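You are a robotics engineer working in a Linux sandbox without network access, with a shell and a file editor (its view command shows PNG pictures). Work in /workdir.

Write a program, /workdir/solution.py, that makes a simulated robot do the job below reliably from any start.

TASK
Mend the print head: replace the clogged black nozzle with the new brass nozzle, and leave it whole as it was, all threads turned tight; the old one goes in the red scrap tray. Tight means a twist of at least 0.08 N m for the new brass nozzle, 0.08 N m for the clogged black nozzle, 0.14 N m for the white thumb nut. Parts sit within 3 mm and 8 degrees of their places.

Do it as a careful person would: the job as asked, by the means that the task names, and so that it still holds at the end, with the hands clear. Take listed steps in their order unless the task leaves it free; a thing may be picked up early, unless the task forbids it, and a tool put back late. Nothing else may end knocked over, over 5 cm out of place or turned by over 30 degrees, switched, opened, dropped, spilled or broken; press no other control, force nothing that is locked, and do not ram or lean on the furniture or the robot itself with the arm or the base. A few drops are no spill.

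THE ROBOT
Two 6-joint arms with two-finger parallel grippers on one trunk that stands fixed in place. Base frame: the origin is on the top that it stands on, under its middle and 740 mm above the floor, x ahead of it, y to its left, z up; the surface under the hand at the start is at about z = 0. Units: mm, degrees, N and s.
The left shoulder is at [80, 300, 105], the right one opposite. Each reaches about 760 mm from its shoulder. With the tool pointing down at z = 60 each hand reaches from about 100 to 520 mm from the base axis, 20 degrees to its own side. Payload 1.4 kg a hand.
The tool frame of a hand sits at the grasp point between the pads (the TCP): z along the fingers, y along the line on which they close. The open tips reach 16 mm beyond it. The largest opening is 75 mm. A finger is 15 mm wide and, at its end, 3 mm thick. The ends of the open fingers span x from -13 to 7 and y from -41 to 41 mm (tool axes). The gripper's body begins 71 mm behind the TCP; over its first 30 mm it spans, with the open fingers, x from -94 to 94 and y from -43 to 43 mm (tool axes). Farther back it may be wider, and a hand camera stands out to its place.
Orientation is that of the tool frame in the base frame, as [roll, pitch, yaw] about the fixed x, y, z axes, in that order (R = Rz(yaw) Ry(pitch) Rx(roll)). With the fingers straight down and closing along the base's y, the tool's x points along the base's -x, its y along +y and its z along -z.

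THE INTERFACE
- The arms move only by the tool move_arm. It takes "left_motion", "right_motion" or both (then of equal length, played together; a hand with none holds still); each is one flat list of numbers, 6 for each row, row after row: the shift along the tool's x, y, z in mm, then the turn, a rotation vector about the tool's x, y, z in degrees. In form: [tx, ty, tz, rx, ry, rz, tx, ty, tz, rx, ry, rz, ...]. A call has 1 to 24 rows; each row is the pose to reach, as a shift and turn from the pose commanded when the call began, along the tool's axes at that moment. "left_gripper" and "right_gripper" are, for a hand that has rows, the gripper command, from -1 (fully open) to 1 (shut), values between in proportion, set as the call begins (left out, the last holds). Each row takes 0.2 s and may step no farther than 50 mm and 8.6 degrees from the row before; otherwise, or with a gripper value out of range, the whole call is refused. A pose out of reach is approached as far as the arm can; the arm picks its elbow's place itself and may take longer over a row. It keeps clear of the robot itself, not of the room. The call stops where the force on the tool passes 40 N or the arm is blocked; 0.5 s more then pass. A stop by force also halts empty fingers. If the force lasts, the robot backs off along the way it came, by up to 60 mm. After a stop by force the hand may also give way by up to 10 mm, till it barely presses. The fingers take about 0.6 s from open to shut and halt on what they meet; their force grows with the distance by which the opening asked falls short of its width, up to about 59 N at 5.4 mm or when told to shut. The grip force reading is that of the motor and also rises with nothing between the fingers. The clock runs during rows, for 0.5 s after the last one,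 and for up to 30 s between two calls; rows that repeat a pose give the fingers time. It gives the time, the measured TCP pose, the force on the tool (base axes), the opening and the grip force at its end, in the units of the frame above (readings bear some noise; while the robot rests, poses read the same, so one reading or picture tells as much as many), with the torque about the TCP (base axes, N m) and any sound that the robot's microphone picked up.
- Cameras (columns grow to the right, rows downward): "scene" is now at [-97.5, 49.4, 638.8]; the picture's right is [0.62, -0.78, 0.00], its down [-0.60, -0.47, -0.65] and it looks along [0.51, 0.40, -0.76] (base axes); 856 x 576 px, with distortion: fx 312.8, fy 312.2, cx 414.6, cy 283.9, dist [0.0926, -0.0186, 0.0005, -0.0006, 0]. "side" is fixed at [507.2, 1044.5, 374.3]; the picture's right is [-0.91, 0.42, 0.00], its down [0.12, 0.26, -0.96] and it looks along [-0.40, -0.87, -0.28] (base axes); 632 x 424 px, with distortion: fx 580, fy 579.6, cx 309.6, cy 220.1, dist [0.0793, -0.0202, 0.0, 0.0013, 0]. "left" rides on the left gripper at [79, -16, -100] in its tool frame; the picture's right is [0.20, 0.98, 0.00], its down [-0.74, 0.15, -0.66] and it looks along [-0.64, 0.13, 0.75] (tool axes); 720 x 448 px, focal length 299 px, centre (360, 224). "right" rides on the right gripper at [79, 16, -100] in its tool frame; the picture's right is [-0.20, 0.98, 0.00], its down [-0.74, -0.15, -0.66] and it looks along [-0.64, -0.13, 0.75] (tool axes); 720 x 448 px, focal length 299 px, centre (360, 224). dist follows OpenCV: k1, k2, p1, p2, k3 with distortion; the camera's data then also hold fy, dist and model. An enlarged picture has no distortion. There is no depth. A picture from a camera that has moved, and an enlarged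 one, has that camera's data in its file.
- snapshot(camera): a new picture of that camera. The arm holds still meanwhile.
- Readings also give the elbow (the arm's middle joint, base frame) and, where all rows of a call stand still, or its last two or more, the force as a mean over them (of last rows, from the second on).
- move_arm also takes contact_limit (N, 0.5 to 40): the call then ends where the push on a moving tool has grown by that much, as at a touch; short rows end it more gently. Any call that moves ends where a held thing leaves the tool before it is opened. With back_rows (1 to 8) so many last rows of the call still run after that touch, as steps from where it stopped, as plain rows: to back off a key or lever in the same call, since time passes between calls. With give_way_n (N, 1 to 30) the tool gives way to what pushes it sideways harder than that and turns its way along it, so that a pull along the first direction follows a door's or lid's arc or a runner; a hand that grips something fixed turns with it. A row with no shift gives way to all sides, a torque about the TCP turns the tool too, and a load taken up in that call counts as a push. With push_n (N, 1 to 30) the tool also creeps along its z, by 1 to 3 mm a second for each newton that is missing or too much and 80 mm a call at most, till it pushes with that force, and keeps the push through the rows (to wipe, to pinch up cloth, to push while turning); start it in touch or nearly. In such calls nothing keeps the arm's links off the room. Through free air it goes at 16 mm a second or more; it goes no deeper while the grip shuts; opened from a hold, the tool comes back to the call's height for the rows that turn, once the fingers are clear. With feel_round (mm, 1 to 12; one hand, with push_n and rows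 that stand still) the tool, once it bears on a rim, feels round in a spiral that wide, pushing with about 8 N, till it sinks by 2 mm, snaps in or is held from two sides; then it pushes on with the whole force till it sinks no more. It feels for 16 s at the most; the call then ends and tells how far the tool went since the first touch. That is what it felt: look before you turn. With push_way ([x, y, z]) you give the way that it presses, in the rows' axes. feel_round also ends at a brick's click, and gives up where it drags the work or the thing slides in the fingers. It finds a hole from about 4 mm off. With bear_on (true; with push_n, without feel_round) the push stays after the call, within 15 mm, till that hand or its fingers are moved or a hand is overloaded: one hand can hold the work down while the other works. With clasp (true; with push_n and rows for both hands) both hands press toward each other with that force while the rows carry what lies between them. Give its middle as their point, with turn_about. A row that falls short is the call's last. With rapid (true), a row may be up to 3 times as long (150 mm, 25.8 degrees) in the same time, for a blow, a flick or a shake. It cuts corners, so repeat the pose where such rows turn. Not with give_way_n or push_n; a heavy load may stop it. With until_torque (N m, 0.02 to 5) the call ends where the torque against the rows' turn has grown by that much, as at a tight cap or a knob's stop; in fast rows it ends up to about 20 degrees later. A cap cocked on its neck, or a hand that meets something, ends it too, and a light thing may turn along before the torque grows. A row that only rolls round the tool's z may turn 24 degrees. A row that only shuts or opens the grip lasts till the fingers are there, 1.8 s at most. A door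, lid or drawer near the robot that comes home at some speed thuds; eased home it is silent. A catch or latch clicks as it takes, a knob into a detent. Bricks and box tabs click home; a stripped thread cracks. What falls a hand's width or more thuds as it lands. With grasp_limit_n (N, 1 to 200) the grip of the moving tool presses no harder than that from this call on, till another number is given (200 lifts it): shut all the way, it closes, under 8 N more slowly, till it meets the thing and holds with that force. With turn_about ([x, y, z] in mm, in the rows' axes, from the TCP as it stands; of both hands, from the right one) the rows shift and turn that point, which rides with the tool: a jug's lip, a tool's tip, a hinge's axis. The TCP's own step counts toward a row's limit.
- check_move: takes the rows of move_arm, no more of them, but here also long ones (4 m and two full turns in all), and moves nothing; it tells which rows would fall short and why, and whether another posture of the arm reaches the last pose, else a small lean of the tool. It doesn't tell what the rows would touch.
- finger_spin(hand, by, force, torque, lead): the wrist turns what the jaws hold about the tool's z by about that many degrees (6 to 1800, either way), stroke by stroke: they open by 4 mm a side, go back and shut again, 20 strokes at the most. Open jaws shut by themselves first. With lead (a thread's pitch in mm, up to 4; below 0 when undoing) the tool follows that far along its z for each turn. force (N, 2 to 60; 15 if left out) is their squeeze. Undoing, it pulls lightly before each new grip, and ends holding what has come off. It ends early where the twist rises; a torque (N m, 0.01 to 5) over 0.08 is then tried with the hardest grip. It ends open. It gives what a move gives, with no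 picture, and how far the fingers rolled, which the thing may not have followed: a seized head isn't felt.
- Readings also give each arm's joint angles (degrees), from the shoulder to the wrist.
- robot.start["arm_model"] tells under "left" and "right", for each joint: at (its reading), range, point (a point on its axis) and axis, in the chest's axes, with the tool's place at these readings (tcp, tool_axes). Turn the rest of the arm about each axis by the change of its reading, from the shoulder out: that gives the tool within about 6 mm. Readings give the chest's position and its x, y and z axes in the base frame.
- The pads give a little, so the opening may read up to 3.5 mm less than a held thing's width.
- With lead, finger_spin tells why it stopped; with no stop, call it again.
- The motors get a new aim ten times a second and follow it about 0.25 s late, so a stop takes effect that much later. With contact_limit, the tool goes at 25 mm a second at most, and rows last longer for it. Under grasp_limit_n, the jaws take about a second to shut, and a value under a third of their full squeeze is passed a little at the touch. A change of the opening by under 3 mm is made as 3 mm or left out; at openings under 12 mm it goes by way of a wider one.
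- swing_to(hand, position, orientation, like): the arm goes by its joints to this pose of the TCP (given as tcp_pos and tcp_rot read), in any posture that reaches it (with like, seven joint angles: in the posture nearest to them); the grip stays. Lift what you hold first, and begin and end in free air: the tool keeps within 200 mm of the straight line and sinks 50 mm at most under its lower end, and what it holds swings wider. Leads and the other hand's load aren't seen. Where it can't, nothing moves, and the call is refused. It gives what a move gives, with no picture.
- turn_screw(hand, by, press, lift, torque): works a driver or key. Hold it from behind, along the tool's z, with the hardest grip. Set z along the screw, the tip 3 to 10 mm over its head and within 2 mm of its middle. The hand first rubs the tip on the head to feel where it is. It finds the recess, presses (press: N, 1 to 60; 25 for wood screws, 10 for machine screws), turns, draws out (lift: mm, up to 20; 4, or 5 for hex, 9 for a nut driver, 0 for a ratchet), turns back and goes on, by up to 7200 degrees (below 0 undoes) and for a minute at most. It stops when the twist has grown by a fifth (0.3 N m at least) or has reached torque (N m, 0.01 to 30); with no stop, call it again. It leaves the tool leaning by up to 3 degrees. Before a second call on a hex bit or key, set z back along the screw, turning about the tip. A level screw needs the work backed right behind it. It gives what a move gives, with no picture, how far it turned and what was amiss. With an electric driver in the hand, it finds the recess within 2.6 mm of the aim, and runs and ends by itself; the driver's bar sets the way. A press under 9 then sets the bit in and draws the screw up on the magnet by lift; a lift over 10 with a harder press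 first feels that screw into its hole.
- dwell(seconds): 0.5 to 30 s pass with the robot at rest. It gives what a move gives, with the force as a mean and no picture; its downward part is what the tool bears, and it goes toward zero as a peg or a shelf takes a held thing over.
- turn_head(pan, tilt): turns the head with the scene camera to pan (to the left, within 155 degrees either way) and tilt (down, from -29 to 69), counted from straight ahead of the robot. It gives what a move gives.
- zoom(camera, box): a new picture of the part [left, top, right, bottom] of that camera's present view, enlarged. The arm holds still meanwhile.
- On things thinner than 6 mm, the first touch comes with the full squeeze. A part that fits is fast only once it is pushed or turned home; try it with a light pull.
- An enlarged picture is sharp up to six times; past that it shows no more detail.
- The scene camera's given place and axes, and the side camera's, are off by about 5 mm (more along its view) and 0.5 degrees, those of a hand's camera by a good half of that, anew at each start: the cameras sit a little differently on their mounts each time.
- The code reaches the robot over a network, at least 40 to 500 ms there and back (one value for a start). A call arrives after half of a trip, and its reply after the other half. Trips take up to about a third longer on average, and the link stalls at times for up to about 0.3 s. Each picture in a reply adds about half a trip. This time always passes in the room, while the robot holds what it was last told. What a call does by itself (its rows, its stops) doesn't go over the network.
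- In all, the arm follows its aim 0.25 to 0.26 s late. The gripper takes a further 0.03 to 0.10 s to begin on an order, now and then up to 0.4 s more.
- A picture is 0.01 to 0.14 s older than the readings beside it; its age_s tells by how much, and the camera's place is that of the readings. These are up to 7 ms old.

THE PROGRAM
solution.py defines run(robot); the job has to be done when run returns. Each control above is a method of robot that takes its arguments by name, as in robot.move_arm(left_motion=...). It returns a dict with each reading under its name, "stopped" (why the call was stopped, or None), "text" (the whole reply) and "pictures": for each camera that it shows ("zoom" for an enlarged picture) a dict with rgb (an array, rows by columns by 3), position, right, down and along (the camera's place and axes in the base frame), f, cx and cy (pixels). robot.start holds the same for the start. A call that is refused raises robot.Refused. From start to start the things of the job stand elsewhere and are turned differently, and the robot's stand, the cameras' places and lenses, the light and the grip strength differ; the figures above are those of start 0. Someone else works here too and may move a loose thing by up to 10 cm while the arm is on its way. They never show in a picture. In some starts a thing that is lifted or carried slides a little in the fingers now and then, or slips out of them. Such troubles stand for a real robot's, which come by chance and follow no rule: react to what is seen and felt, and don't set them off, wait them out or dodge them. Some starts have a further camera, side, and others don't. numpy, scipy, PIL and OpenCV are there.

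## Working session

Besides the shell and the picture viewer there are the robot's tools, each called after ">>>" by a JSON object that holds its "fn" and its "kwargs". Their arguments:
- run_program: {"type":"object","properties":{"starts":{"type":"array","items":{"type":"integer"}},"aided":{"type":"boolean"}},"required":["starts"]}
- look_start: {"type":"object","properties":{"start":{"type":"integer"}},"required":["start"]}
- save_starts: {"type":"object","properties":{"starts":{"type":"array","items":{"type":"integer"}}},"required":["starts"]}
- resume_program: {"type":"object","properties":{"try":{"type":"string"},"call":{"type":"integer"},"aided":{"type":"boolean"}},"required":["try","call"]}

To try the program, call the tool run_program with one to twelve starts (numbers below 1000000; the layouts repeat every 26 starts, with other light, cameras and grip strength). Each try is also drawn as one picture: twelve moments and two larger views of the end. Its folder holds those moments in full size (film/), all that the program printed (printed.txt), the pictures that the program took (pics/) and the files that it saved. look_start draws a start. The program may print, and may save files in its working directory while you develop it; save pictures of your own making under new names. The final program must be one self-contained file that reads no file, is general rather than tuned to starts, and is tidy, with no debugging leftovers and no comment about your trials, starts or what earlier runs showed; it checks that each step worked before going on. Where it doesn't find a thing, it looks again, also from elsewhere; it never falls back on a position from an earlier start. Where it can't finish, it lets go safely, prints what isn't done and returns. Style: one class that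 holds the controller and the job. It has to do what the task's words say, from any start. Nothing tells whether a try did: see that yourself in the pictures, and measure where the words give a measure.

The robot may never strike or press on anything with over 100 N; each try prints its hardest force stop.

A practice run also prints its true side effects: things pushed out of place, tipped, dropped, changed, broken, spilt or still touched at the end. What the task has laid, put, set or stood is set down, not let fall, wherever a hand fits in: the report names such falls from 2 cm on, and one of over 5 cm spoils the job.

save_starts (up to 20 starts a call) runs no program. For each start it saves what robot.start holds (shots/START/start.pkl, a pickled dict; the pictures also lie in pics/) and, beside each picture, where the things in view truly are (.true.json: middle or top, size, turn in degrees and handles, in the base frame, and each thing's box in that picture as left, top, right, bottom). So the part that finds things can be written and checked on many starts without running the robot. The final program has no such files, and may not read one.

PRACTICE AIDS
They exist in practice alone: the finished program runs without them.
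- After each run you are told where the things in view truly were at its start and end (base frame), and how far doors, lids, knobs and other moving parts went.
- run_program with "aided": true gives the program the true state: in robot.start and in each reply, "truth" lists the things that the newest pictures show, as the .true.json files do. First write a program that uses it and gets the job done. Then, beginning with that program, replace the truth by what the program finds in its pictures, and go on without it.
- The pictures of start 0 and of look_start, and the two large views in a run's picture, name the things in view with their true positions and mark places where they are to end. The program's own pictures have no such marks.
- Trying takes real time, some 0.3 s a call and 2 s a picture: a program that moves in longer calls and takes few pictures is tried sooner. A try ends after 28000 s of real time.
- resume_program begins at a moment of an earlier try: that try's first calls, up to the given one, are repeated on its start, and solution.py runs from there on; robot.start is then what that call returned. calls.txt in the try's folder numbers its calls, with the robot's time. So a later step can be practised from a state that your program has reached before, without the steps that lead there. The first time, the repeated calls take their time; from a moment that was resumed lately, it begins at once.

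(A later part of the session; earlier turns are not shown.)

>>> {"fn": "run_program", "kwargs": {"starts": [137,107,114,115,117,118]}}

```text
start 137: the simulator could not run this start; take another

start 107: the program ran to its end; ended at 933 s after 490 calls; force stops 0; side effects: none; picture: runs/035_start107/film.png
truly, at the start (base frame, mm): fan duct middle [146.0, 175.0, 90.0], turned -135.0 degrees; new brass nozzle middle [10.0, 171.0, 9.0], turned 138.0 degrees; heater sock middle [158.0, 187.0, 80.0], turned -135.0 degrees; white thumb nut middle [128.0, 158.0, 105.0], turned -135.0 degrees; clogged black nozzle middle [158.0, 187.0, 86.0], turned -135.0 degrees; red scrap tray inside top [252.0, 334.0, 4.0], turned -154.0 degrees; red scrap tray middle [252.0, 334.0, 14.0], turned -154.0 degrees; print head leaflet middle [408.0, 21.0, 133.0], turned -117.0 degrees; nozzle stand middle [86.0, 64.0, 9.0], turned -146.0 degrees
truly, at the end (base frame, mm): fan duct middle [146.0, 175.0, 90.0], turned -135.0 degrees; new brass nozzle middle [158.0, 187.0, 86.0], turned 74.0 degrees; heater sock middle [158.0, 187.0, 80.0], turned -6.0 degrees; white thumb nut middle [128.0, 158.0, 105.0], turned -130.0 degrees; clogged black nozzle middle [247.0, 337.0, 13.0], turned -139.0 degrees; red scrap tray inside top [255.0, 332.0, 4.0], turned -154.0 degrees; nozzle stand middle [86.0, 64.0, 9.0], turned -146.0 degrees; red scrap tray middle [255.0, 332.0, 14.0], turned -154.0 degrees; print head leaflet middle [408.0, 21.0, 133.0], turned -117.0 degrees; brass brush middle [52.0, -505.0, 9.0], turned -123.0 degrees
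Try 1 to install the heater sock: the heater sock slipped out of the fingers.
The print head is mended and the old nozzle lies in the tray.

start 114: the program ran to its end; ended at 1102 s after 603 calls; force stops 0; side effects: none; picture: runs/035_start114/film.png
truly, at the start (base frame, mm): fan duct middle [146.0, 175.0, 90.0], turned -135.0 degrees; new brass nozzle middle [112.0, -72.0, 9.0], turned 37.0 degrees; heater sock middle [158.0, 187.0, 80.0], turned -135.0 degrees; white thumb nut middle [128.0, 158.0, 105.0], turned -135.0 degrees; clogged black nozzle middle [158.0, 187.0, 86.0], turned -135.0 degrees; red scrap tray inside top [273.0, 174.0, 4.0], turned -141.0 degrees; red scrap tray middle [273.0, 174.0, 14.0], turned -141.0 degrees; print head leaflet middle [340.0, -56.0, 133.0], turned -134.0 degrees
truly, at the end (base frame, mm): fan duct middle [146.0, 175.0, 90.0], turned -135.0 degrees; new brass nozzle middle [158.0, 187.0, 86.0], turned 77.0 degrees; heater sock middle [158.0, 187.0, 80.0], turned 145.0 degrees; white thumb nut middle [128.0, 158.0, 105.0], turned 120.0 degrees; clogged black nozzle middle [270.0, 182.0, 14.0], turned -163.0 degrees; red scrap tray inside top [274.0, 169.0, 4.0], turned -141.0 degrees; red scrap tray middle [274.0, 169.0, 14.0], turned -141.0 degrees; nozzle stand middle [-78.0, 137.0, 9.0], turned -112.0 degrees; print head leaflet middle [340.0, -56.0, 133.0], turned -134.0 degrees
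Try 1 to install the thumb nut: the thumb nut is no longer where it was.
Try 2 to install the thumb nut: the fingers do not get round the thumb nut.
Try 3 to install the thumb nut: the thumb nut does not go on.
The print head is mended and the old nozzle lies in the tray.

start 115: the program ran to its end; ended at 2197 s after 1056 calls; force stops 0; side effects: none; picture: runs/035_start115/film.png
truly, at the start (base frame, mm): fan duct middle [129.0, 77.0, 90.0], turned -90.0 degrees; new brass nozzle middle [197.0, -28.0, 9.0], turned -146.0 degrees; heater sock middle [129.0, 94.0, 80.0], turned -90.0 degrees; white thumb nut middle [129.0, 52.0, 105.0], turned -90.0 degrees; clogged black nozzle middle [129.0, 94.0, 86.0], turned -90.0 degrees; red scrap tray inside top [233.0, 399.0, 4.0], turned -121.0 degrees; red scrap tray middle [233.0, 399.0, 14.0], turned -121.0 degrees; print head leaflet middle [411.0, 62.0, 133.0], turned -105.0 degrees; brass brush middle [544.0, -470.0, 9.0], turned -78.0 degrees; nozzle stand middle [55.0, -147.0, 9.0], turned -79.0 degrees; mug middle [534.0, 680.0, 48.0], turned 110.0 degrees
truly, at the end (base frame, mm): fan duct middle [212.0, 147.0, 18.0], turned -56.0 degrees; new brass nozzle middle [129.0, 94.0, 86.0], turned 62.0 degrees; heater sock middle [129.0, 94.0, 80.0], turned -81.0 degrees; white thumb nut middle [231.0, 84.0, 7.0], turned 47.0 degrees; red scrap tray inside top [237.0, 398.0, 4.0], turned -121.0 degrees; nozzle stand middle [55.0, -147.0, 9.0], turned -79.0 degrees; brass brush middle [544.0, -470.0, 9.0], turned -78.0 degrees; print head leaflet middle [411.0, 62.0, 133.0], turned -105.0 degrees
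Try 1 to install the fan duct: the fan duct slipped out of the fingers.
Try 2 to install the fan duct: the fan duct is not found.
Try 3 to install the fan duct: the fan duct is not found.
Try 4 to install the fan duct: the fan duct is not found.
Try 5 to install the fan duct: the fan duct is not found.
Try 6 to install the fan duct: the fan duct is not found.
Try 7 to install the fan duct: the fan duct is not found.
Try 8 to install the fan duct: the fan duct is not found.
Not done: install the fan duct, install the thumb nut.

start 117: the program ran to its end; ended at 593 s after 369 calls; force stops 0; side effects: none; picture: runs/035_start117/film.png
truly, at the start (base frame, mm): fan duct middle [146.0, 175.0, 90.0], turned -135.0 degrees; new brass nozzle middle [9.0, 181.0, 9.0], turned -107.0 degrees; heater sock middle [158.0, 187.0, 80.0], turned -135.0 degrees; white thumb nut middle [128.0, 158.0, 105.0], turned -135.0 degrees; clogged black nozzle middle [158.0, 187.0, 86.0], turned -135.0 degrees; red scrap tray inside top [337.0, 445.0, 4.0], turned -103.0 degrees; red scrap tray middle [337.0, 445.0, 14.0], turned -103.0 degrees; print head leaflet middle [365.0, 56.0, 133.0], turned -150.0 degrees; brass brush middle [52.0, -505.0, 9.0], turned -123.0 degrees; nozzle stand middle [66.0, 77.0, 9.0], turned -130.0 degrees
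truly, at the end (base frame, mm): fan duct middle [333.0, 245.0, 5.0], turned -21.0 degrees; new brass nozzle middle [9.0, 181.0, 9.0], turned -107.0 degrees; heater sock middle [244.0, 242.0, 14.0], turned -120.0 degrees; white thumb nut middle [289.0, 172.0, 7.0], turned -165.0 degrees; clogged black nozzle middle [334.0, 450.0, 13.0], turned -117.0 degrees; red scrap tray inside top [338.0, 445.0, 4.0], turned -103.0 degrees; nozzle stand middle [66.0, 77.0, 9.0], turned -130.0 degrees; print head leaflet middle [365.0, 56.0, 133.0], turned -150.0 degrees; brass brush middle [52.0, -505.0, 9.0], turned -123.0 degrees; red scrap tray middle [338.0, 445.0, 14.0], turned -103.0 degrees
Try 1 to install the new nozzle: the fingers do not get round the new nozzle.
Try 2 to install the new nozzle: the fingers do not get round the new nozzle.
Try 3 to install the new nozzle: the fingers do not get round the new nozzle.
Try 4 to install the new nozzle: the fingers do not get round the new nozzle.
Try 5 to install the new nozzle: the fingers do not get round the new nozzle.
Try 6 to install the new nozzle: the fingers do not get round the new nozzle.
Try 7 to install the new nozzle: the fingers do not get round the new nozzle.
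Try 8 to install the new nozzle: the fingers do not get round the new nozzle.
Not done: install the new nozzle, install the heater sock, install the fan duct, install the thumb nut.

start 118: the program ran to its end; ended at 839 s after 484 calls; force stops 0; side effects: none; picture: runs/035_start118/film.png
truly, at the start (base frame, mm): fan duct middle [287.0, 317.0, 90.0], turned -135.0 degrees; new brass nozzle middle [344.0, 443.0, 9.0], turned 170.0 degrees; heater sock middle [299.0, 329.0, 80.0], turned -135.0 degrees; white thumb nut middle [269.0, 299.0, 105.0], turned -135.0 degrees; red scrap tray inside top [468.0, 479.0, 4.0], turned -165.0 degrees; print head leaflet middle [478.0, 166.0, 133.0], turned -130.0 degrees; brass brush middle [194.0, -363.0, 9.0], turned -123.0 degrees; red scrap tray middle [468.0, 479.0, 14.0], turned -165.0 degrees; nozzle stand middle [150.0, 230.0, 9.0], turned -132.0 degrees
truly, at the end (base frame, mm): fan duct middle [287.0, 317.0, 90.0], turned -135.0 degrees; new brass nozzle middle [299.0, 329.0, 86.0], turned 135.0 degrees; heater sock middle [299.0, 329.0, 80.0], turned -125.0 degrees; white thumb nut middle [269.0, 299.0, 105.0], turned -133.0 degrees; clogged black nozzle middle [476.0, 465.0, 14.0], turned 129.0 degrees; red scrap tray inside top [469.0, 480.0, 4.0], turned -165.0 degrees; nozzle stand middle [150.0, 230.0, 9.0], turned -132.0 degrees; brass brush middle [194.0, -363.0, 9.0], turned -123.0 degrees; print head leaflet middle [478.0, 166.0, 133.0], turned -130.0 degrees; red scrap tray middle [469.0, 480.0, 14.0], turned -165.0 degrees
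The print head is mended and the old nozzle lies in the tray.
```

```bash
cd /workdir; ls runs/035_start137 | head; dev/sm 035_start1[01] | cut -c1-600
```

```text
035_start107 . . . L L L | rem:thun x9 | rem:fand | rem:heas <pop> | rem:oldn x5 L | ins:newn put x6 | ins:heas [STOP#294  the held thing left the tool; the commanded pose ] 
   !!#294 'the heater sock slipped out of the fingers'
   L | ins:heas [STOP#312  the held thing left the tool; the commanded pose ] put <snap> | ins:fand put | ins:thun put x11
   min fingers 0.66@1 head 0.62@150 fitted 0.61@106 held 0.36@131 loose 0.59@82 
035_start114 . . . L L L | rem:thun x9 | rem:fand | rem:heas <pop> | rem:oldn x5 L . | ins:newn put x6 | ins:heas put <snap> | ins:fand put | ins:thun 
   !!#385 'the thumb nut is no longer where it was'
   L . | ins:thun put 
   !!#430 'the fingers do not get round the thumb nut'
   . | ins:thun put 
   !!#491 'the thumb nut does not go on'
   LAY | ins:thun put x10
   min fingers 0.65@1 head 0.63@124 fitted 0.57@113 held 0.32@132 loose 0.06@196 
035_start115 . . . L L . L . | rem:thun x10 | rem:fand | rem:heas <pop> | rem:oldn x5 L | ins:newn put x6 | ins:heas [STOP#316  the held thing left the tool; the commanded pose ] put <snap> | ins:fand put [STOP#355  the held thing left the tool; the commanded pose ] 
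   !!#355 'the fan duct slipped out of the fingers'
   L . . . . . . . . . . . . . . . . . . . . . . . . . . . . 
   !!#454 'the fan duct is not found'
   L . . . . . . . . . . . . . . . . . . . . . . . . . . . . . . 
   !!#559 'the fan duct is not found'
   L . . . . . . . . . . . . . . . . . . . . . . . . . . . . . . 
   !!#665 'the fan duct is not found'
   L . . . . . . . . . . . . . . . . . . . . . . . . . . . . . 
   !!#765 'the fan duct is not found'
   L . . . . . . . . . . . . . . . . . . . . . . . . . . . . . . 
   !!#864 'the fan duct is not found'
   L . . . . . . . . . . . . . . . . . . . . . . . . . . . . 
   !!#954 'the fan duct is not found'
   L . . . . . . . . . . . . . . . . . . . . . . . . . . . . . . 
   !!#1054 'the fan duct is not found'
  
   min fingers 0.69@1 head 0.61@14 fitted 0.56@103 held 0.35@132 loose 0.56@87 
035_start117 . . . L L . L . . . . . . | rem:thun x9 | rem:fand | rem:heas <pop> | rem:oldn x5 L | ins:newn 
   !!#246 'the fingers do not get round the new nozzle'
   L | ins:newn 
   !!#265 'the fingers do not get round the new nozzle'
   L | ins:newn 
   !!#282 'the fingers do not get round the new nozzle'
   L | ins:newn 
   !!#299 'the fingers do not get round the new nozzle'
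   L | ins:newn 
   !!#316 'the fingers do not get round the new nozzle'
   L | ins:newn 
   !!#333 'the fingers do not get round the new nozzle'
   L | ins:newn 
   !!#348 'the fingers do not get round the new nozzle'
   L | ins:newn 
   !!#365 'the fingers do not get round the new nozzle'
  
   min fingers 0.65@1 head 0.67@48 fitted 0.64@83 held 0.48@36 loose 0.49@91 
035_start118 . . . L L L | rem:thun x10 | rem:fand | rem:heas <pop> | rem:oldn x5 L | ins:newn put x6 | ins:heas put <snap> | ins:fand put | ins:thun put x12
   min fingers 0.54@2 head 0.57@110 fitted 0.57@111 held 0.39@135 loose 0.56@92 ls: cannot access 'runs/035_start137': No such file or directory
```

```bash
cd /workdir; dev/lg 035_start117 | awk '/install new nozzle/{f=1} f' | grep -v "see_head" | head -32 | cut -c1-260 | sed 's/Tz [-0-9.]* //; s/the force on the tool changed by as much as was asked//'; dev/lg 035_start115 | grep -B14 -A12 -m1 '!! install' | cut -c1-220 | sed 's/Tz [-0-9.]* //'
```

```text
>> install new nozzle
CHECKPOINT install_233 call 233
>> fetch new nozzle
>> pick_up new nozzle
#234 397s/411 1r {'gripper': 0.15} -> p [-308.3 -64.1 60.1] z [-10.2 36.3] j6 -66 F [-0.7 -1.9 -3.1] w 31.5 0.0
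#235 411s/429 24r -> p [54.5 83.2 226.7] z [29.1 28.8] j6 -36 F [1 1.4 2 ] w 31.5 0.0
#236 416s/432 24r -> p [118.9 -113 59.2] z [-7.6 13 ] j6 26 F [0.5 -0.4 2.2] w 31.5 0.0
 pic 91 see_loose score 0.49 n 1205 surprise [-0.2 1.2 3.6 2.9 -1.1 0 ]
#238 419s/435 7r -> p [113 -107.1 42.8] z [-7.7 13.2] j6 23 F [0.5 -0.8 3.2] w 31.5 0.0
 pic 92 see_loose score 0.53 n 1195 surprise [-0.1 -0.4 1 -1.4 -1 -0.1]
#240 421s/437 7r -> p [116 -106.9 42.1] z [-7.1 13.2] j6 24 F [1.9 -1.3 2.6] w 31.5 0.2
 pic 93 see_loose score 0.53 n 1194 surprise [0.1 -0.3 0.2 1.3 -1 0 ]
#242 425s/440 10r {'contact_limit': 12} -> p [114.4 -103.5 23.3] z [-7.3 12.8] j6 23 F [2.9 2.4 -0.1] w 31.5 0.1 stopped in row 10 (left hand): ; the commanded pose now lies on the row's line, as far 
 pic 94 see_loose score 0.55 n 1189 surprise [-0.1 -0.2 0.5 0.8 -0.4 0 ]
#244 427s/442 2r {'contact_limit': 12} -> p [114.1 -103.5 23.2] z [-7.6 12.7] j6 23 F [2.1 2.1 0.8] w 31.5 0.1 stopped in row 2 (left hand): ; the commanded pose now lies on the row's line, as far al
 pic 95 see_loose score 0.54 n 1191 surprise [-0.1 0 0 0.2 -0.4 0 ]
#246 429s/444 3r {'contact_limit': 12} -> p [114.1 -103.6 22.9] z [-7.3 12.7] j6 23 F [2.2 2.9 2.8] w 31.5 0.0 stopped in row 3 (left hand): ; the commanded pose now lies on the row's line, as far al
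 pic 96 see_loose score 0.54 n 1189 surprise [-0.1 0.1 0.4 0 -0.4 0 ]
!! install Mishap('the fingers do not get round the new nozzle')
>> recover new nozzle
#248 432s/446 8r -> p [116.9 -102.2 59.6] z [-7 13.1] j6 22 F [0.2 -0.7 -3.5] w 31.5 0.1
#249 433s/447 1r {'gripper': -1.0} -> p [115.9 -102.7 60.3] z [-7.2 13.2] j6 22 F [-1.5 -2 -0.4] w 74.7 0.1
>> locate new nozzle
>> spot new nozzle
 pic 97 spot score 0.76 n 1204 at [111.6 -98.2 8.1]
>> install new nozzle
CHECKPOINT install_251 call 251
>> fetch new nozzle
>> pick_up new nozzle
#252 436s/452 1r {'gripper': 0.15} -> p [115.8 -102.6 60.4] z [-7.1 13.2] j6 23 F [-0.7 -2 -1.5] w 31.9 0.0
#253 438s/453 3r -> p [119.3 -110.5 60 ] z [-7.2 13.4] j6 25 F [1.4 -1.5 -0.8] w 31.9 0.0
 pic 98 see_loose score 0.52 n 1202 surprise [0 0.6 0.5 -0.7 -0.6 0 ]
#344 619s/611 17r -> p [-63 160.8 62.3] z [8.5 10.1] j6 -6 F [0.4 -1.3 1.8] w 48.0 0.0
 pic 151 see_loose score 0.78 n 911 surprise [-0.3 0.7 -2 0 0.6 -0.2]
#346 622s/613 7r -> p [-62.9 164.4 42.8] z [8.5 10.3] j6 -7 F [0.2 0.1 1.9] w 48.0 0.1
 pic 152 see_loose score 0.77 n 965 surprise [-1 -2.2 -0.9 0 0.5 -0.3]
#348 625s/616 7r -> p [-60.2 162.6 42.9] z [8.6 10.2] j6 -6 F [-0.2 1.3 3.3] w 48.0 0.1
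 pic 153 see_loose score 0.77 n 921 surprise [-0.3 -0.1 -0.3 0.1 0.3 0.1]
#350 628s/618 10r {'contact_limit': 12} -> p [-60.6 162.5 18.6] z [8.6 10.2] j6 -6 F [-1 0.4 4 ] w 48.0 0.1
 pic 154 see_loose score 0.73 n 926 surprise [-1 0.2 -0.4 0.3 -0.1 0.1]
#352 630s/621 1r {'grasp_limit_n': 30.0, 'gripper': 1.0} -> p [-60.3 163.5 18.5] z [8.6 10.2] j6 -6 F [0.1 0.2 2.7] w 33.5 29.2
#353 632s/624 9r -> p [-59.2 165.3 59.2] z [8.8 10.4] j6 -7 F [0.1 -0.3 -3.6] w 33.5 29.4
 pic 155 see_held score 0.70 n 606 moved [-0.3 0.2 -0.7 -0.1 0.3 0.6] rel [-100.5 165.3 -39.9 5.7 -12.4]
>> put_on fan duct
CHECKPOINT put_on_354 call 354
#355 636s/629 17r -> p [-16.9 77.5 116.7] z [2.8 2.6] j6 -10 F [1.1 -1 -0.4] w 0.0 15.4 stopped in row 7 (left hand): the held thing left the tool; the commanded pose is now the measured one
!! install Mishap('the fan duct slipped out of the fingers')
>> recover fan duct
#356 638s/630 6r -> p [-15.6 78.6 140.6] z [3.2 2.8] j6 -10 F [-2 2.4 -2.7] w 0.0 15.1
#357 640s/631 1r {'gripper': -1.0} -> p [-16.1 78.4 140.7] z [3 2.7] j6 -10 F [-1 0.1 0.3] w 74.9 0.0
>> locate fan duct
>> spot fan duct
 pic 156 spot score 0.24 n 709 at [-21 100 7.9]
 pic 157 spot score 0.16 n 757 at [-33.4 97 7.8]
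 pic 158 spot score 0.15 n 311 at [-131.3 241.1 10 ]
>> look_at 140.0
#362 648s/642 9r -> p [-57 59.8 139.1] z [22.2 5.8] j6 -25 F [1.3 -2.6 2.3] w 74.9 0.1
>> spot fan duct
 pic 159 spot score 0.22 n 764 at [-11.6 102.6 8.8]
```

```bash
cd /workdir && ls && wc -l src/*.py
```

```text
dev
pics
runs
shots
solution.py
src
src_old1
src_old2
start0
v
   99 src/a_geometry.py
  103 src/b_solids.py
  248 src/c_vision.py
   87 src/d_arm.py
  427 src/e_core.py
  178 src/f_find.py
  473 src/g_job.py
 1615 total
```

```bash
cd /workdir && cat src/a_geometry.py src/b_solids.py src/d_arm.py
```

```text
from contextlib import suppress
from itertools import groupby, product
from types import SimpleNamespace as Bag

import cv2
import numpy as np
from scipy.spatial import ConvexHull
from scipy.spatial.transform import Rotation

DEG = np.pi / 180
UP = np.array([0.0, 0.0, 1.0])


# ---------------------------------------------------------------- poses (4 x 4, mm)

def unit(v):
    return v / np.maximum(np.linalg.norm(v, axis=-1, keepdims=True), 1e-12)


def turn(vector):
    return Rotation.from_rotvec(vector).as_matrix()


def pose(position=(0, 0, 0), axes=np.eye(3)):
    T = np.eye(4)
    T[:3, :3], T[:3, 3] = axes, position
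    return T


def upright(position, yaw=0.0):
    return pose(position, turn(UP * yaw))


def inverse(T):
    return pose(-T[:3, :3].T @ T[:3, 3], T[:3, :3].T)


def carry(T, points):
    return np.asarray(points, float) @ T[:3, :3].T + T[:3, 3]


def nudge(T, step):
    """T shifted by step[:3] and turned by step[3:] in its own axes."""
    return T @ pose(step[:3], turn(step[3:]))


def offset(A, B):
    """The step that nudges A to B."""
    D = inverse(A) @ B
    return np.r_[D[:3, 3], Rotation.from_matrix(D[:3, :3]).as_rotvec()]


def shifted(T, shift):
    return pose(T[:3, 3] + shift, T[:3, :3])


def heading(v):
    return np.arctan2(v[1], v[0])


def level(angle):
    return np.array([np.cos(angle), np.sin(angle), 0.0])


def angle_between(a, b):
    return np.arccos(np.clip(unit(a) @ unit(b), -1, 1))


def pointing_down(position, yaw):
    """Tool pose with the fingers straight down and the camera towards yaw."""
    return pose(position, np.c_[level(yaw), level(yaw - np.pi / 2), -UP])


def lifted(tool, height):
    """The tool pose raised as steeply as it can be without moving across its fingers."""
    return shifted(tool, height * unit(UP - tool[:3, 1] * tool[2, 1]))


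def grip_pose(point, closing, down, tilt, overlap):
    """The tool pose that closes on point, with its camera side tilted down and its tips overlap past the point."""
    lowest = max(x * np.sin(tilt) + z * np.cos(tilt) for x, z in ((6.4, 13), (-5.8, 14.3)))
    axes = np.c_[np.cross(closing, down), closing, down] @ turn([0, -tilt, 0])
    return pose(point - axes @ [0.3, 0, (lowest - overlap) / np.cos(tilt)], axes)


def flattened(T):
    """The upright pose on the table under T."""
    return upright(T[:3, 3] * [1, 1, 0], heading(T[:3, 0]))


def spread(mm, degrees):
    """Covariance of a pose from its deviations along and about its own axes."""
    return np.diag(np.r_[np.ones(3) * mm, np.ones(3) * degrees * DEG] ** 2 + 1e-10)


def within(cov, T):
    """A covariance given in the outer axes, in the axes of the pose T."""
    R = np.kron(np.eye(2), T[:3, :3])
    return R.T @ cov @ R

# ---------------------------------------------------------------- shapes of the things

GREY, BLACK, WHITE, STEEL = (120, 118, 115), (40, 39, 38), (185, 182, 178), (112, 112, 116)
ORANGE, BLUE, RED, GREEN = (200, 88, 35), (30, 75, 150), (140, 25, 25), (45, 115, 62)
BRASS, ALLOY, SOOT = (165, 120, 30), (165, 165, 165), (42, 35, 30)


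def solid(points, colour, weight=1.0):
    """A convex body; weight tells how much its edges count in a picture."""
    hull = ConvexHull(np.asarray(points, float))
    normals = hull.equations[:, :3]
    edges = [[*hull.points[np.delete(corners, k)], normals[i], normals[j]]
             for i, (corners, near) in enumerate(zip(hull.simplices, hull.neighbors))
             for k, j in enumerate(near) if j > i and normals[i] @ normals[j] < 0.99999]
    centre, planes = hull.points.mean(0), np.unique(hull.equations.round(6) + 0.0, axis=0)
    sides = np.vstack([unit(np.array([v for v in product((-1.0, 0, 1), repeat=3) if any(v)])),
                       planes[:8 if len(planes) <= 8 else 0, :3]])
    return Bag(points=hull.points, planes=planes, fence=np.c_[sides, -(hull.points @ sides.T).max(0)],
               edges=np.array(edges), tone=np.log(np.array(colour) + 10.0), weight=weight,
               centre=centre, radius=np.linalg.norm(hull.points - centre, axis=1).max())


def box(x, y, z, colour, weight=1.0, chamfer=0.0):
    cuts = chamfer * (1 - np.eye(3))
    return solid([(x[i] + c[0] * (1 - 2 * i), y[j] + c[1] * (1 - 2 * j), z[k] + c[2] * (1 - 2 * k))
                  for i in (0, 1) for j in (0, 1) for k in (0, 1) for c in cuts], colour, weight)


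def lathe(profile, colour, at=(0, 0), weight=1.0, sides=36):
    a = np.arange(sides) * 2 * np.pi / sides
    return solid(np.vstack([np.c_[at[0] + r * np.cos(a), at[1] + r * np.sin(a), np.full(sides, z)]
                            for r, z in profile]), colour, weight)


def rod(radius, z, colour, at=(0, 0), weight=1.0, sides=36):
    return lathe([(radius, z[0]), (radius, z[1])], colour, at, weight, sides)


def fingers(opening):
    """The two fingers in the tool's frame."""
    pad = [(x, y + thick, z) for thick in (0, 2)
           for x, y, z in ((4.8, -0.3, 13), (-6, -0.3, 13), (4.8, 1.5, -36), (-47.5, 1.5, -36))]
    tip = [(x, y, z) for x, z in ((5.15, 14.3), (6.4, 13), (-5.8, 14.3)) for y in (0.2, 2.55)]
    knee = [(x, y, -12.4) for x in (6.4, -28.2) for y in (0.8, 7)]
    root = [(x, y, -36) for x in (6.4, -46.8) for y in (1.4, 16.6)]
    foot = [(x, y, -70) for x in (6.4, -95) for y in (-2, 26)]
    return [solid([(x, side * (opening / 2 + y), z) for x, y, z in points], BLACK, weight)
            for side in (-1, 1)
            for points, weight in ((pad, 1), (tip + knee, 1), (knee + root, 1), (root + foot, 0))]


FINGER_EDGE = np.vstack([np.linspace(a, b, 40) for a, b in (
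    ((6.4, 0, -12.4), (6.4, 0, 13)), ((5.15, 0, 14.3), (-5.8, 0, 14.3)), ((-5.8, 0, 14.3), (-28.2, 0, -12.4)))])

# The print head's frame lies on the table under the nozzle, with x towards the stud.
STUD = np.array([42.0, 0.0, 0.0])
HEAD = [box((-54.3, 82), (-40.9, 40.9), (0, 9.8), STEEL, 0.7),
        box((-27.2, 54.8), (-22.8, 22.8), (7.4, 42.4), BLACK, chamfer=2.4),
        box((-35.3, -27.5), (-21.8, 21.8), (9.8, 30.4), STEEL),
        box((55.1, 62.7), (-21.8, 21.8), (9.8, 30.4), STEEL),
        box((31, 53), (-17, 17), (40, 82), BLACK, chamfer=1.5),
        lathe([(3.05, 82), (3.05, 105.6), (2, 107)], ALLOY, STUD, 2, 24),
        *[lathe([(2.05, 82), (2.05, 87), (1.1, 88)], ALLOY, (42, y), 1, 16) for y in (-12, 12)],
        rod(11, (42.4, 64), RED, weight=0), rod(13, (64, 65.5), ALLOY),
        lathe([(10, 65.5), (10, 79.3), (9.3, 80)], ALLOY),
        *[rod(3.2, (9.8, 11), STEEL, (x, y), 2, 16) for x in (-48, 76) for y in (-34, 34)]]

# Each part's frame lies at the middle of the place where it is gripped.
NUT = [rod(11, (-4.3, 4.5), GREY), rod(6, (-8.5, -4.3), GREY, weight=0.5), rod(3.15, (-8.55, 4.55), (60, 58, 55), sides=20)]
DUCT = [rod(19, (4, 8), ORANGE, (-42, 0)), rod(8.5, (7, 8.05), (30, 40, 70), (-42, 0)),
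        box((-25.1, -11.6), (-12.9, 12.9), (-4.2, 8), ORANGE),
        box((-10.9, 10.9), (-16.9, 16.9), (-8, 8), ORANGE),
        *[rod(r, (7, 8.05), (70, 35, 20), (0, y), sides=16) for r, y in ((2.4, -12), (3.5, 0), (2.4, 12))],
        *[solid(carry(upright((-42, 0, 0), a * DEG),
                      [(x, y, z) for x in (11.4, 14.9) for y in (-3.25, 3.25) for z in (7, 8.05)]), BLACK)
          for a in (120.5, 180, 239.5)]]
SOCK = [rod(14, (-19, 8), BLUE), rod(4.4, (7, 8.05), (15, 20, 35), sides=20), rod(11, (-19.05, -18), (15, 20, 35))]
NEW_NOZZLE, OLD_NOZZLE = ([lathe([(8.5, -5), (9.1, -4.4), (9.1, 4.4), (8.5, 5)], colour),
                           lathe([(2.2, -16), (3, -15), (3, -5)], colour, sides=20),
                           lathe([(3.9, 5), (3.9, 13), (0.6, 17)], colour, sides=20)] for colour in (BRASS, SOOT))

TRAY = [box((-52, 52), (-37, 37), (0, 3.5), RED),
        *[box(x, (-40, 40), (0, 28), RED) for x in ((-55, -52), (52, 55))],
        *[box((-52, 52), y, (0, 28), RED) for y in ((-40, -37), (37, 40))]]
STAND = [box((-28, 28), (-22, 22), (0, 3), GREEN), box((-13, 13), (-13, 13), (3, 16.5), GREEN),
         rod(3.5, (15, 16.55), (15, 35, 20), sides=16)]
LEAFLET = [solid([(x, y, z) for x in (-210, 210) for y, z in ((-97, 0), (97, 0), (60, 265))], WHITE)]
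# The leaflet's face in squares of 20 mm, row by row from the top: 0 is black and 9 is bare paper.
LEAFLET_PRINT = np.array([list(map(int, row)) for row in """
    867687777999999999999 898897787889997899999 799997898568984689878 998788979999699996699 982178988999589997599
    831148854888448995489 997568533685336863368 888877766688767887679 567646777778866575679 677656772238877777778
    777677772318842222227 785577730006842233427 667787310013642122327 644487654223753333337 655477777766777777788""".split()])
# The room that the robot's own fixed parts take: the mast of its head and the feet of its arms.
TRUNK = [rod(53, (0, 66), GREY), rod(39, (66, 105), BLACK),
         solid([(x + dx, dy, z) for x, z in ((0, 100), (-150, 520)) for dx in (-26, 26) for dy in (-24, 24)], BLACK),
         *[box((22, 98), (y - 102, y + 102), (0, 66), BLACK) for y in (-300, 300)]]


def moved(body, T):
    edges = np.concatenate([carry(T, body.edges[:, :2]), body.edges[:, 2:] @ T[:3, :3].T], 1)
    return Bag(**{**vars(body), "points": carry(T, body.points), "centre": carry(T, body.centre),
                  "planes": body.planes @ inverse(T), "fence": body.fence @ inverse(T), "edges": edges})

# ---------------------------------------------------------------- the arm's kinematics (radians)

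JOINTS = [0, 1, 3, 4, 5, 6]


def arm_model(start, hand):
    """The six joints that move, signed so that the first and the last count anticlockwise from above."""
    model = start["arm_model"][hand]
    chest = pose(start["chest position"], np.array(start["chest axes"]).T)
    tool = chest @ pose(model["tcp"], Rotation.from_matrix(np.array(model["tool_axes"]).T).as_matrix())
    ways = unit(np.array(model["axis"])[JOINTS] @ chest[:3, :3].T)
    signs = np.sign([ways[0, 2], 1, 1, 1, 1, -ways[5] @ tool[:3, 2]])
    return Bag(zero=np.array(model["at"])[JOINTS] * signs * DEG, signs=signs, tool=tool,
               limits=np.sort(np.array(model["range"])[JOINTS].T * signs * DEG, axis=0),
               points=carry(chest, np.array(model["point"])[JOINTS]), ways=ways * signs[:, None])


def links(arm, q):
    """How each link lies at the joint angles q, compared with the model's posture."""
    T, frames = np.eye(4), []
    for R, point in zip(turn(arm.ways * (q - arm.zero)[:, None]), arm.points):
        T = T @ pose(point - R @ point, R)
        frames.append(T)
    return np.array(frames)


def forward(arm, q):
    return links(arm, q)[-1] @ arm.tool


def joints_for(arm, target, q):
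    """The joint angles near q that put the tool at target, or None; limits are not applied."""
    for _ in range(40):
        frames = links(arm, q)
        T = frames[-1] @ arm.tool
        miss = np.r_[target[:3, 3] - T[:3, 3], 200 * T[:3, :3] @ offset(T, target)[3:]]
        if np.abs(miss).max() < 0.01:
            return q
        ways = np.einsum("kij,kj->ki", frames[:, :3, :3], arm.ways)
        points = np.einsum("kij,kj->ki", frames[:, :3, :3], arm.points) + frames[:, :3, 3]
        J = np.c_[np.cross(ways, T[:3, 3] - points), 200 * ways].T
        step = np.linalg.solve(J.T @ J + 4 * np.eye(6), J.T @ miss)
        q = q + step * min(1, 0.5 / np.abs(step).max())
    return None


def posture(arm, target):
    """The joint angles that put the tool at target with the elbow up, or None; limits are not applied."""
    q = np.array([heading(target[:3, 3] - arm.points[0]), 10 * DEG, 90 * DEG, 80 * DEG, 90 * DEG, 0.0])
    q[5] = -offset(forward(arm, q), target)[5]
    q = joints_for(arm, target, q)
    if q is not None:
        q[5] = (q[5] + np.pi) % (2 * np.pi) - np.pi
    return q


def hand_balls(opening, camera):
    """Balls (x, y, z, radius) that fill the hand, in the tool's frame, roomier away from the tips."""
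    balls = [(x, y, -92, 27) for x in (-75, -44, -12) for y in (-20, 20)]
    balls += [(-44, 0, -130, 36), (-44, 0, -170, 42), (*camera * [1.05, 1, 1.05], 23), (*camera * [0.65, 0.6, 1.05], 13),
              (*camera * [0.3, 0.2, 1.1], 13)]
    for z in (12.2, 9, 5, 0, -6, -13, -21, -30, -40, -52, -63):
        back, r = (np.interp(z, (-70, -36, -12.4, 14.3), v) for v in ((-95, -47, -28, -6), (13.5, 8.8, 4, 1.8)))
        balls += [(x, side * (opening / 2 + r), z, r) for x in np.linspace(back + r, 6.4 - r, 5) for side in (-1, 1)]
    balls = np.array(balls, float)
    balls[:, 3] += 0.04 * (12 - balls[:, 2])
    return balls


def arm_balls(arm, frames):
    """Balls that fill an arm from its foot to its wrist; the first two are the foot, the next five the upper arm."""
    foot, shoulder, elbow, wrist, motor, _ = np.einsum("kij,kj->ki", frames[:, :3, :3], arm.points) + frames[:, :3, 3]
    return np.array([(*foot[:2], 30, 42), (*shoulder, 50),
                     *[(*shoulder + t * (elbow - shoulder), 45) for t in (0.2, 0.4, 0.6, 0.8, 1)],
                     *[(*elbow + t * (wrist - elbow), 48) for t in (0.2, 0.4, 0.6, 0.8, 1)],
                     (*motor, 48), (*motor + 45 * frames[4, :3, :3] @ arm.ways[4], 42)])


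def robot_balls(arm, q, opening, camera):
    """The balls of a hand, then those of its arm, in the base frame."""
    frames, hand = links(arm, q), hand_balls(opening, camera)
    return np.vstack([np.c_[carry(frames[-1] @ arm.tool, hand[:, :3]), hand[:, 3]], arm_balls(arm, frames)])


def ball_gap(a, b):
    return (np.linalg.norm(a[:, None, :3] - b[:, :3], axis=2) - a[:, 3:] - b[:, 3]).min()
```

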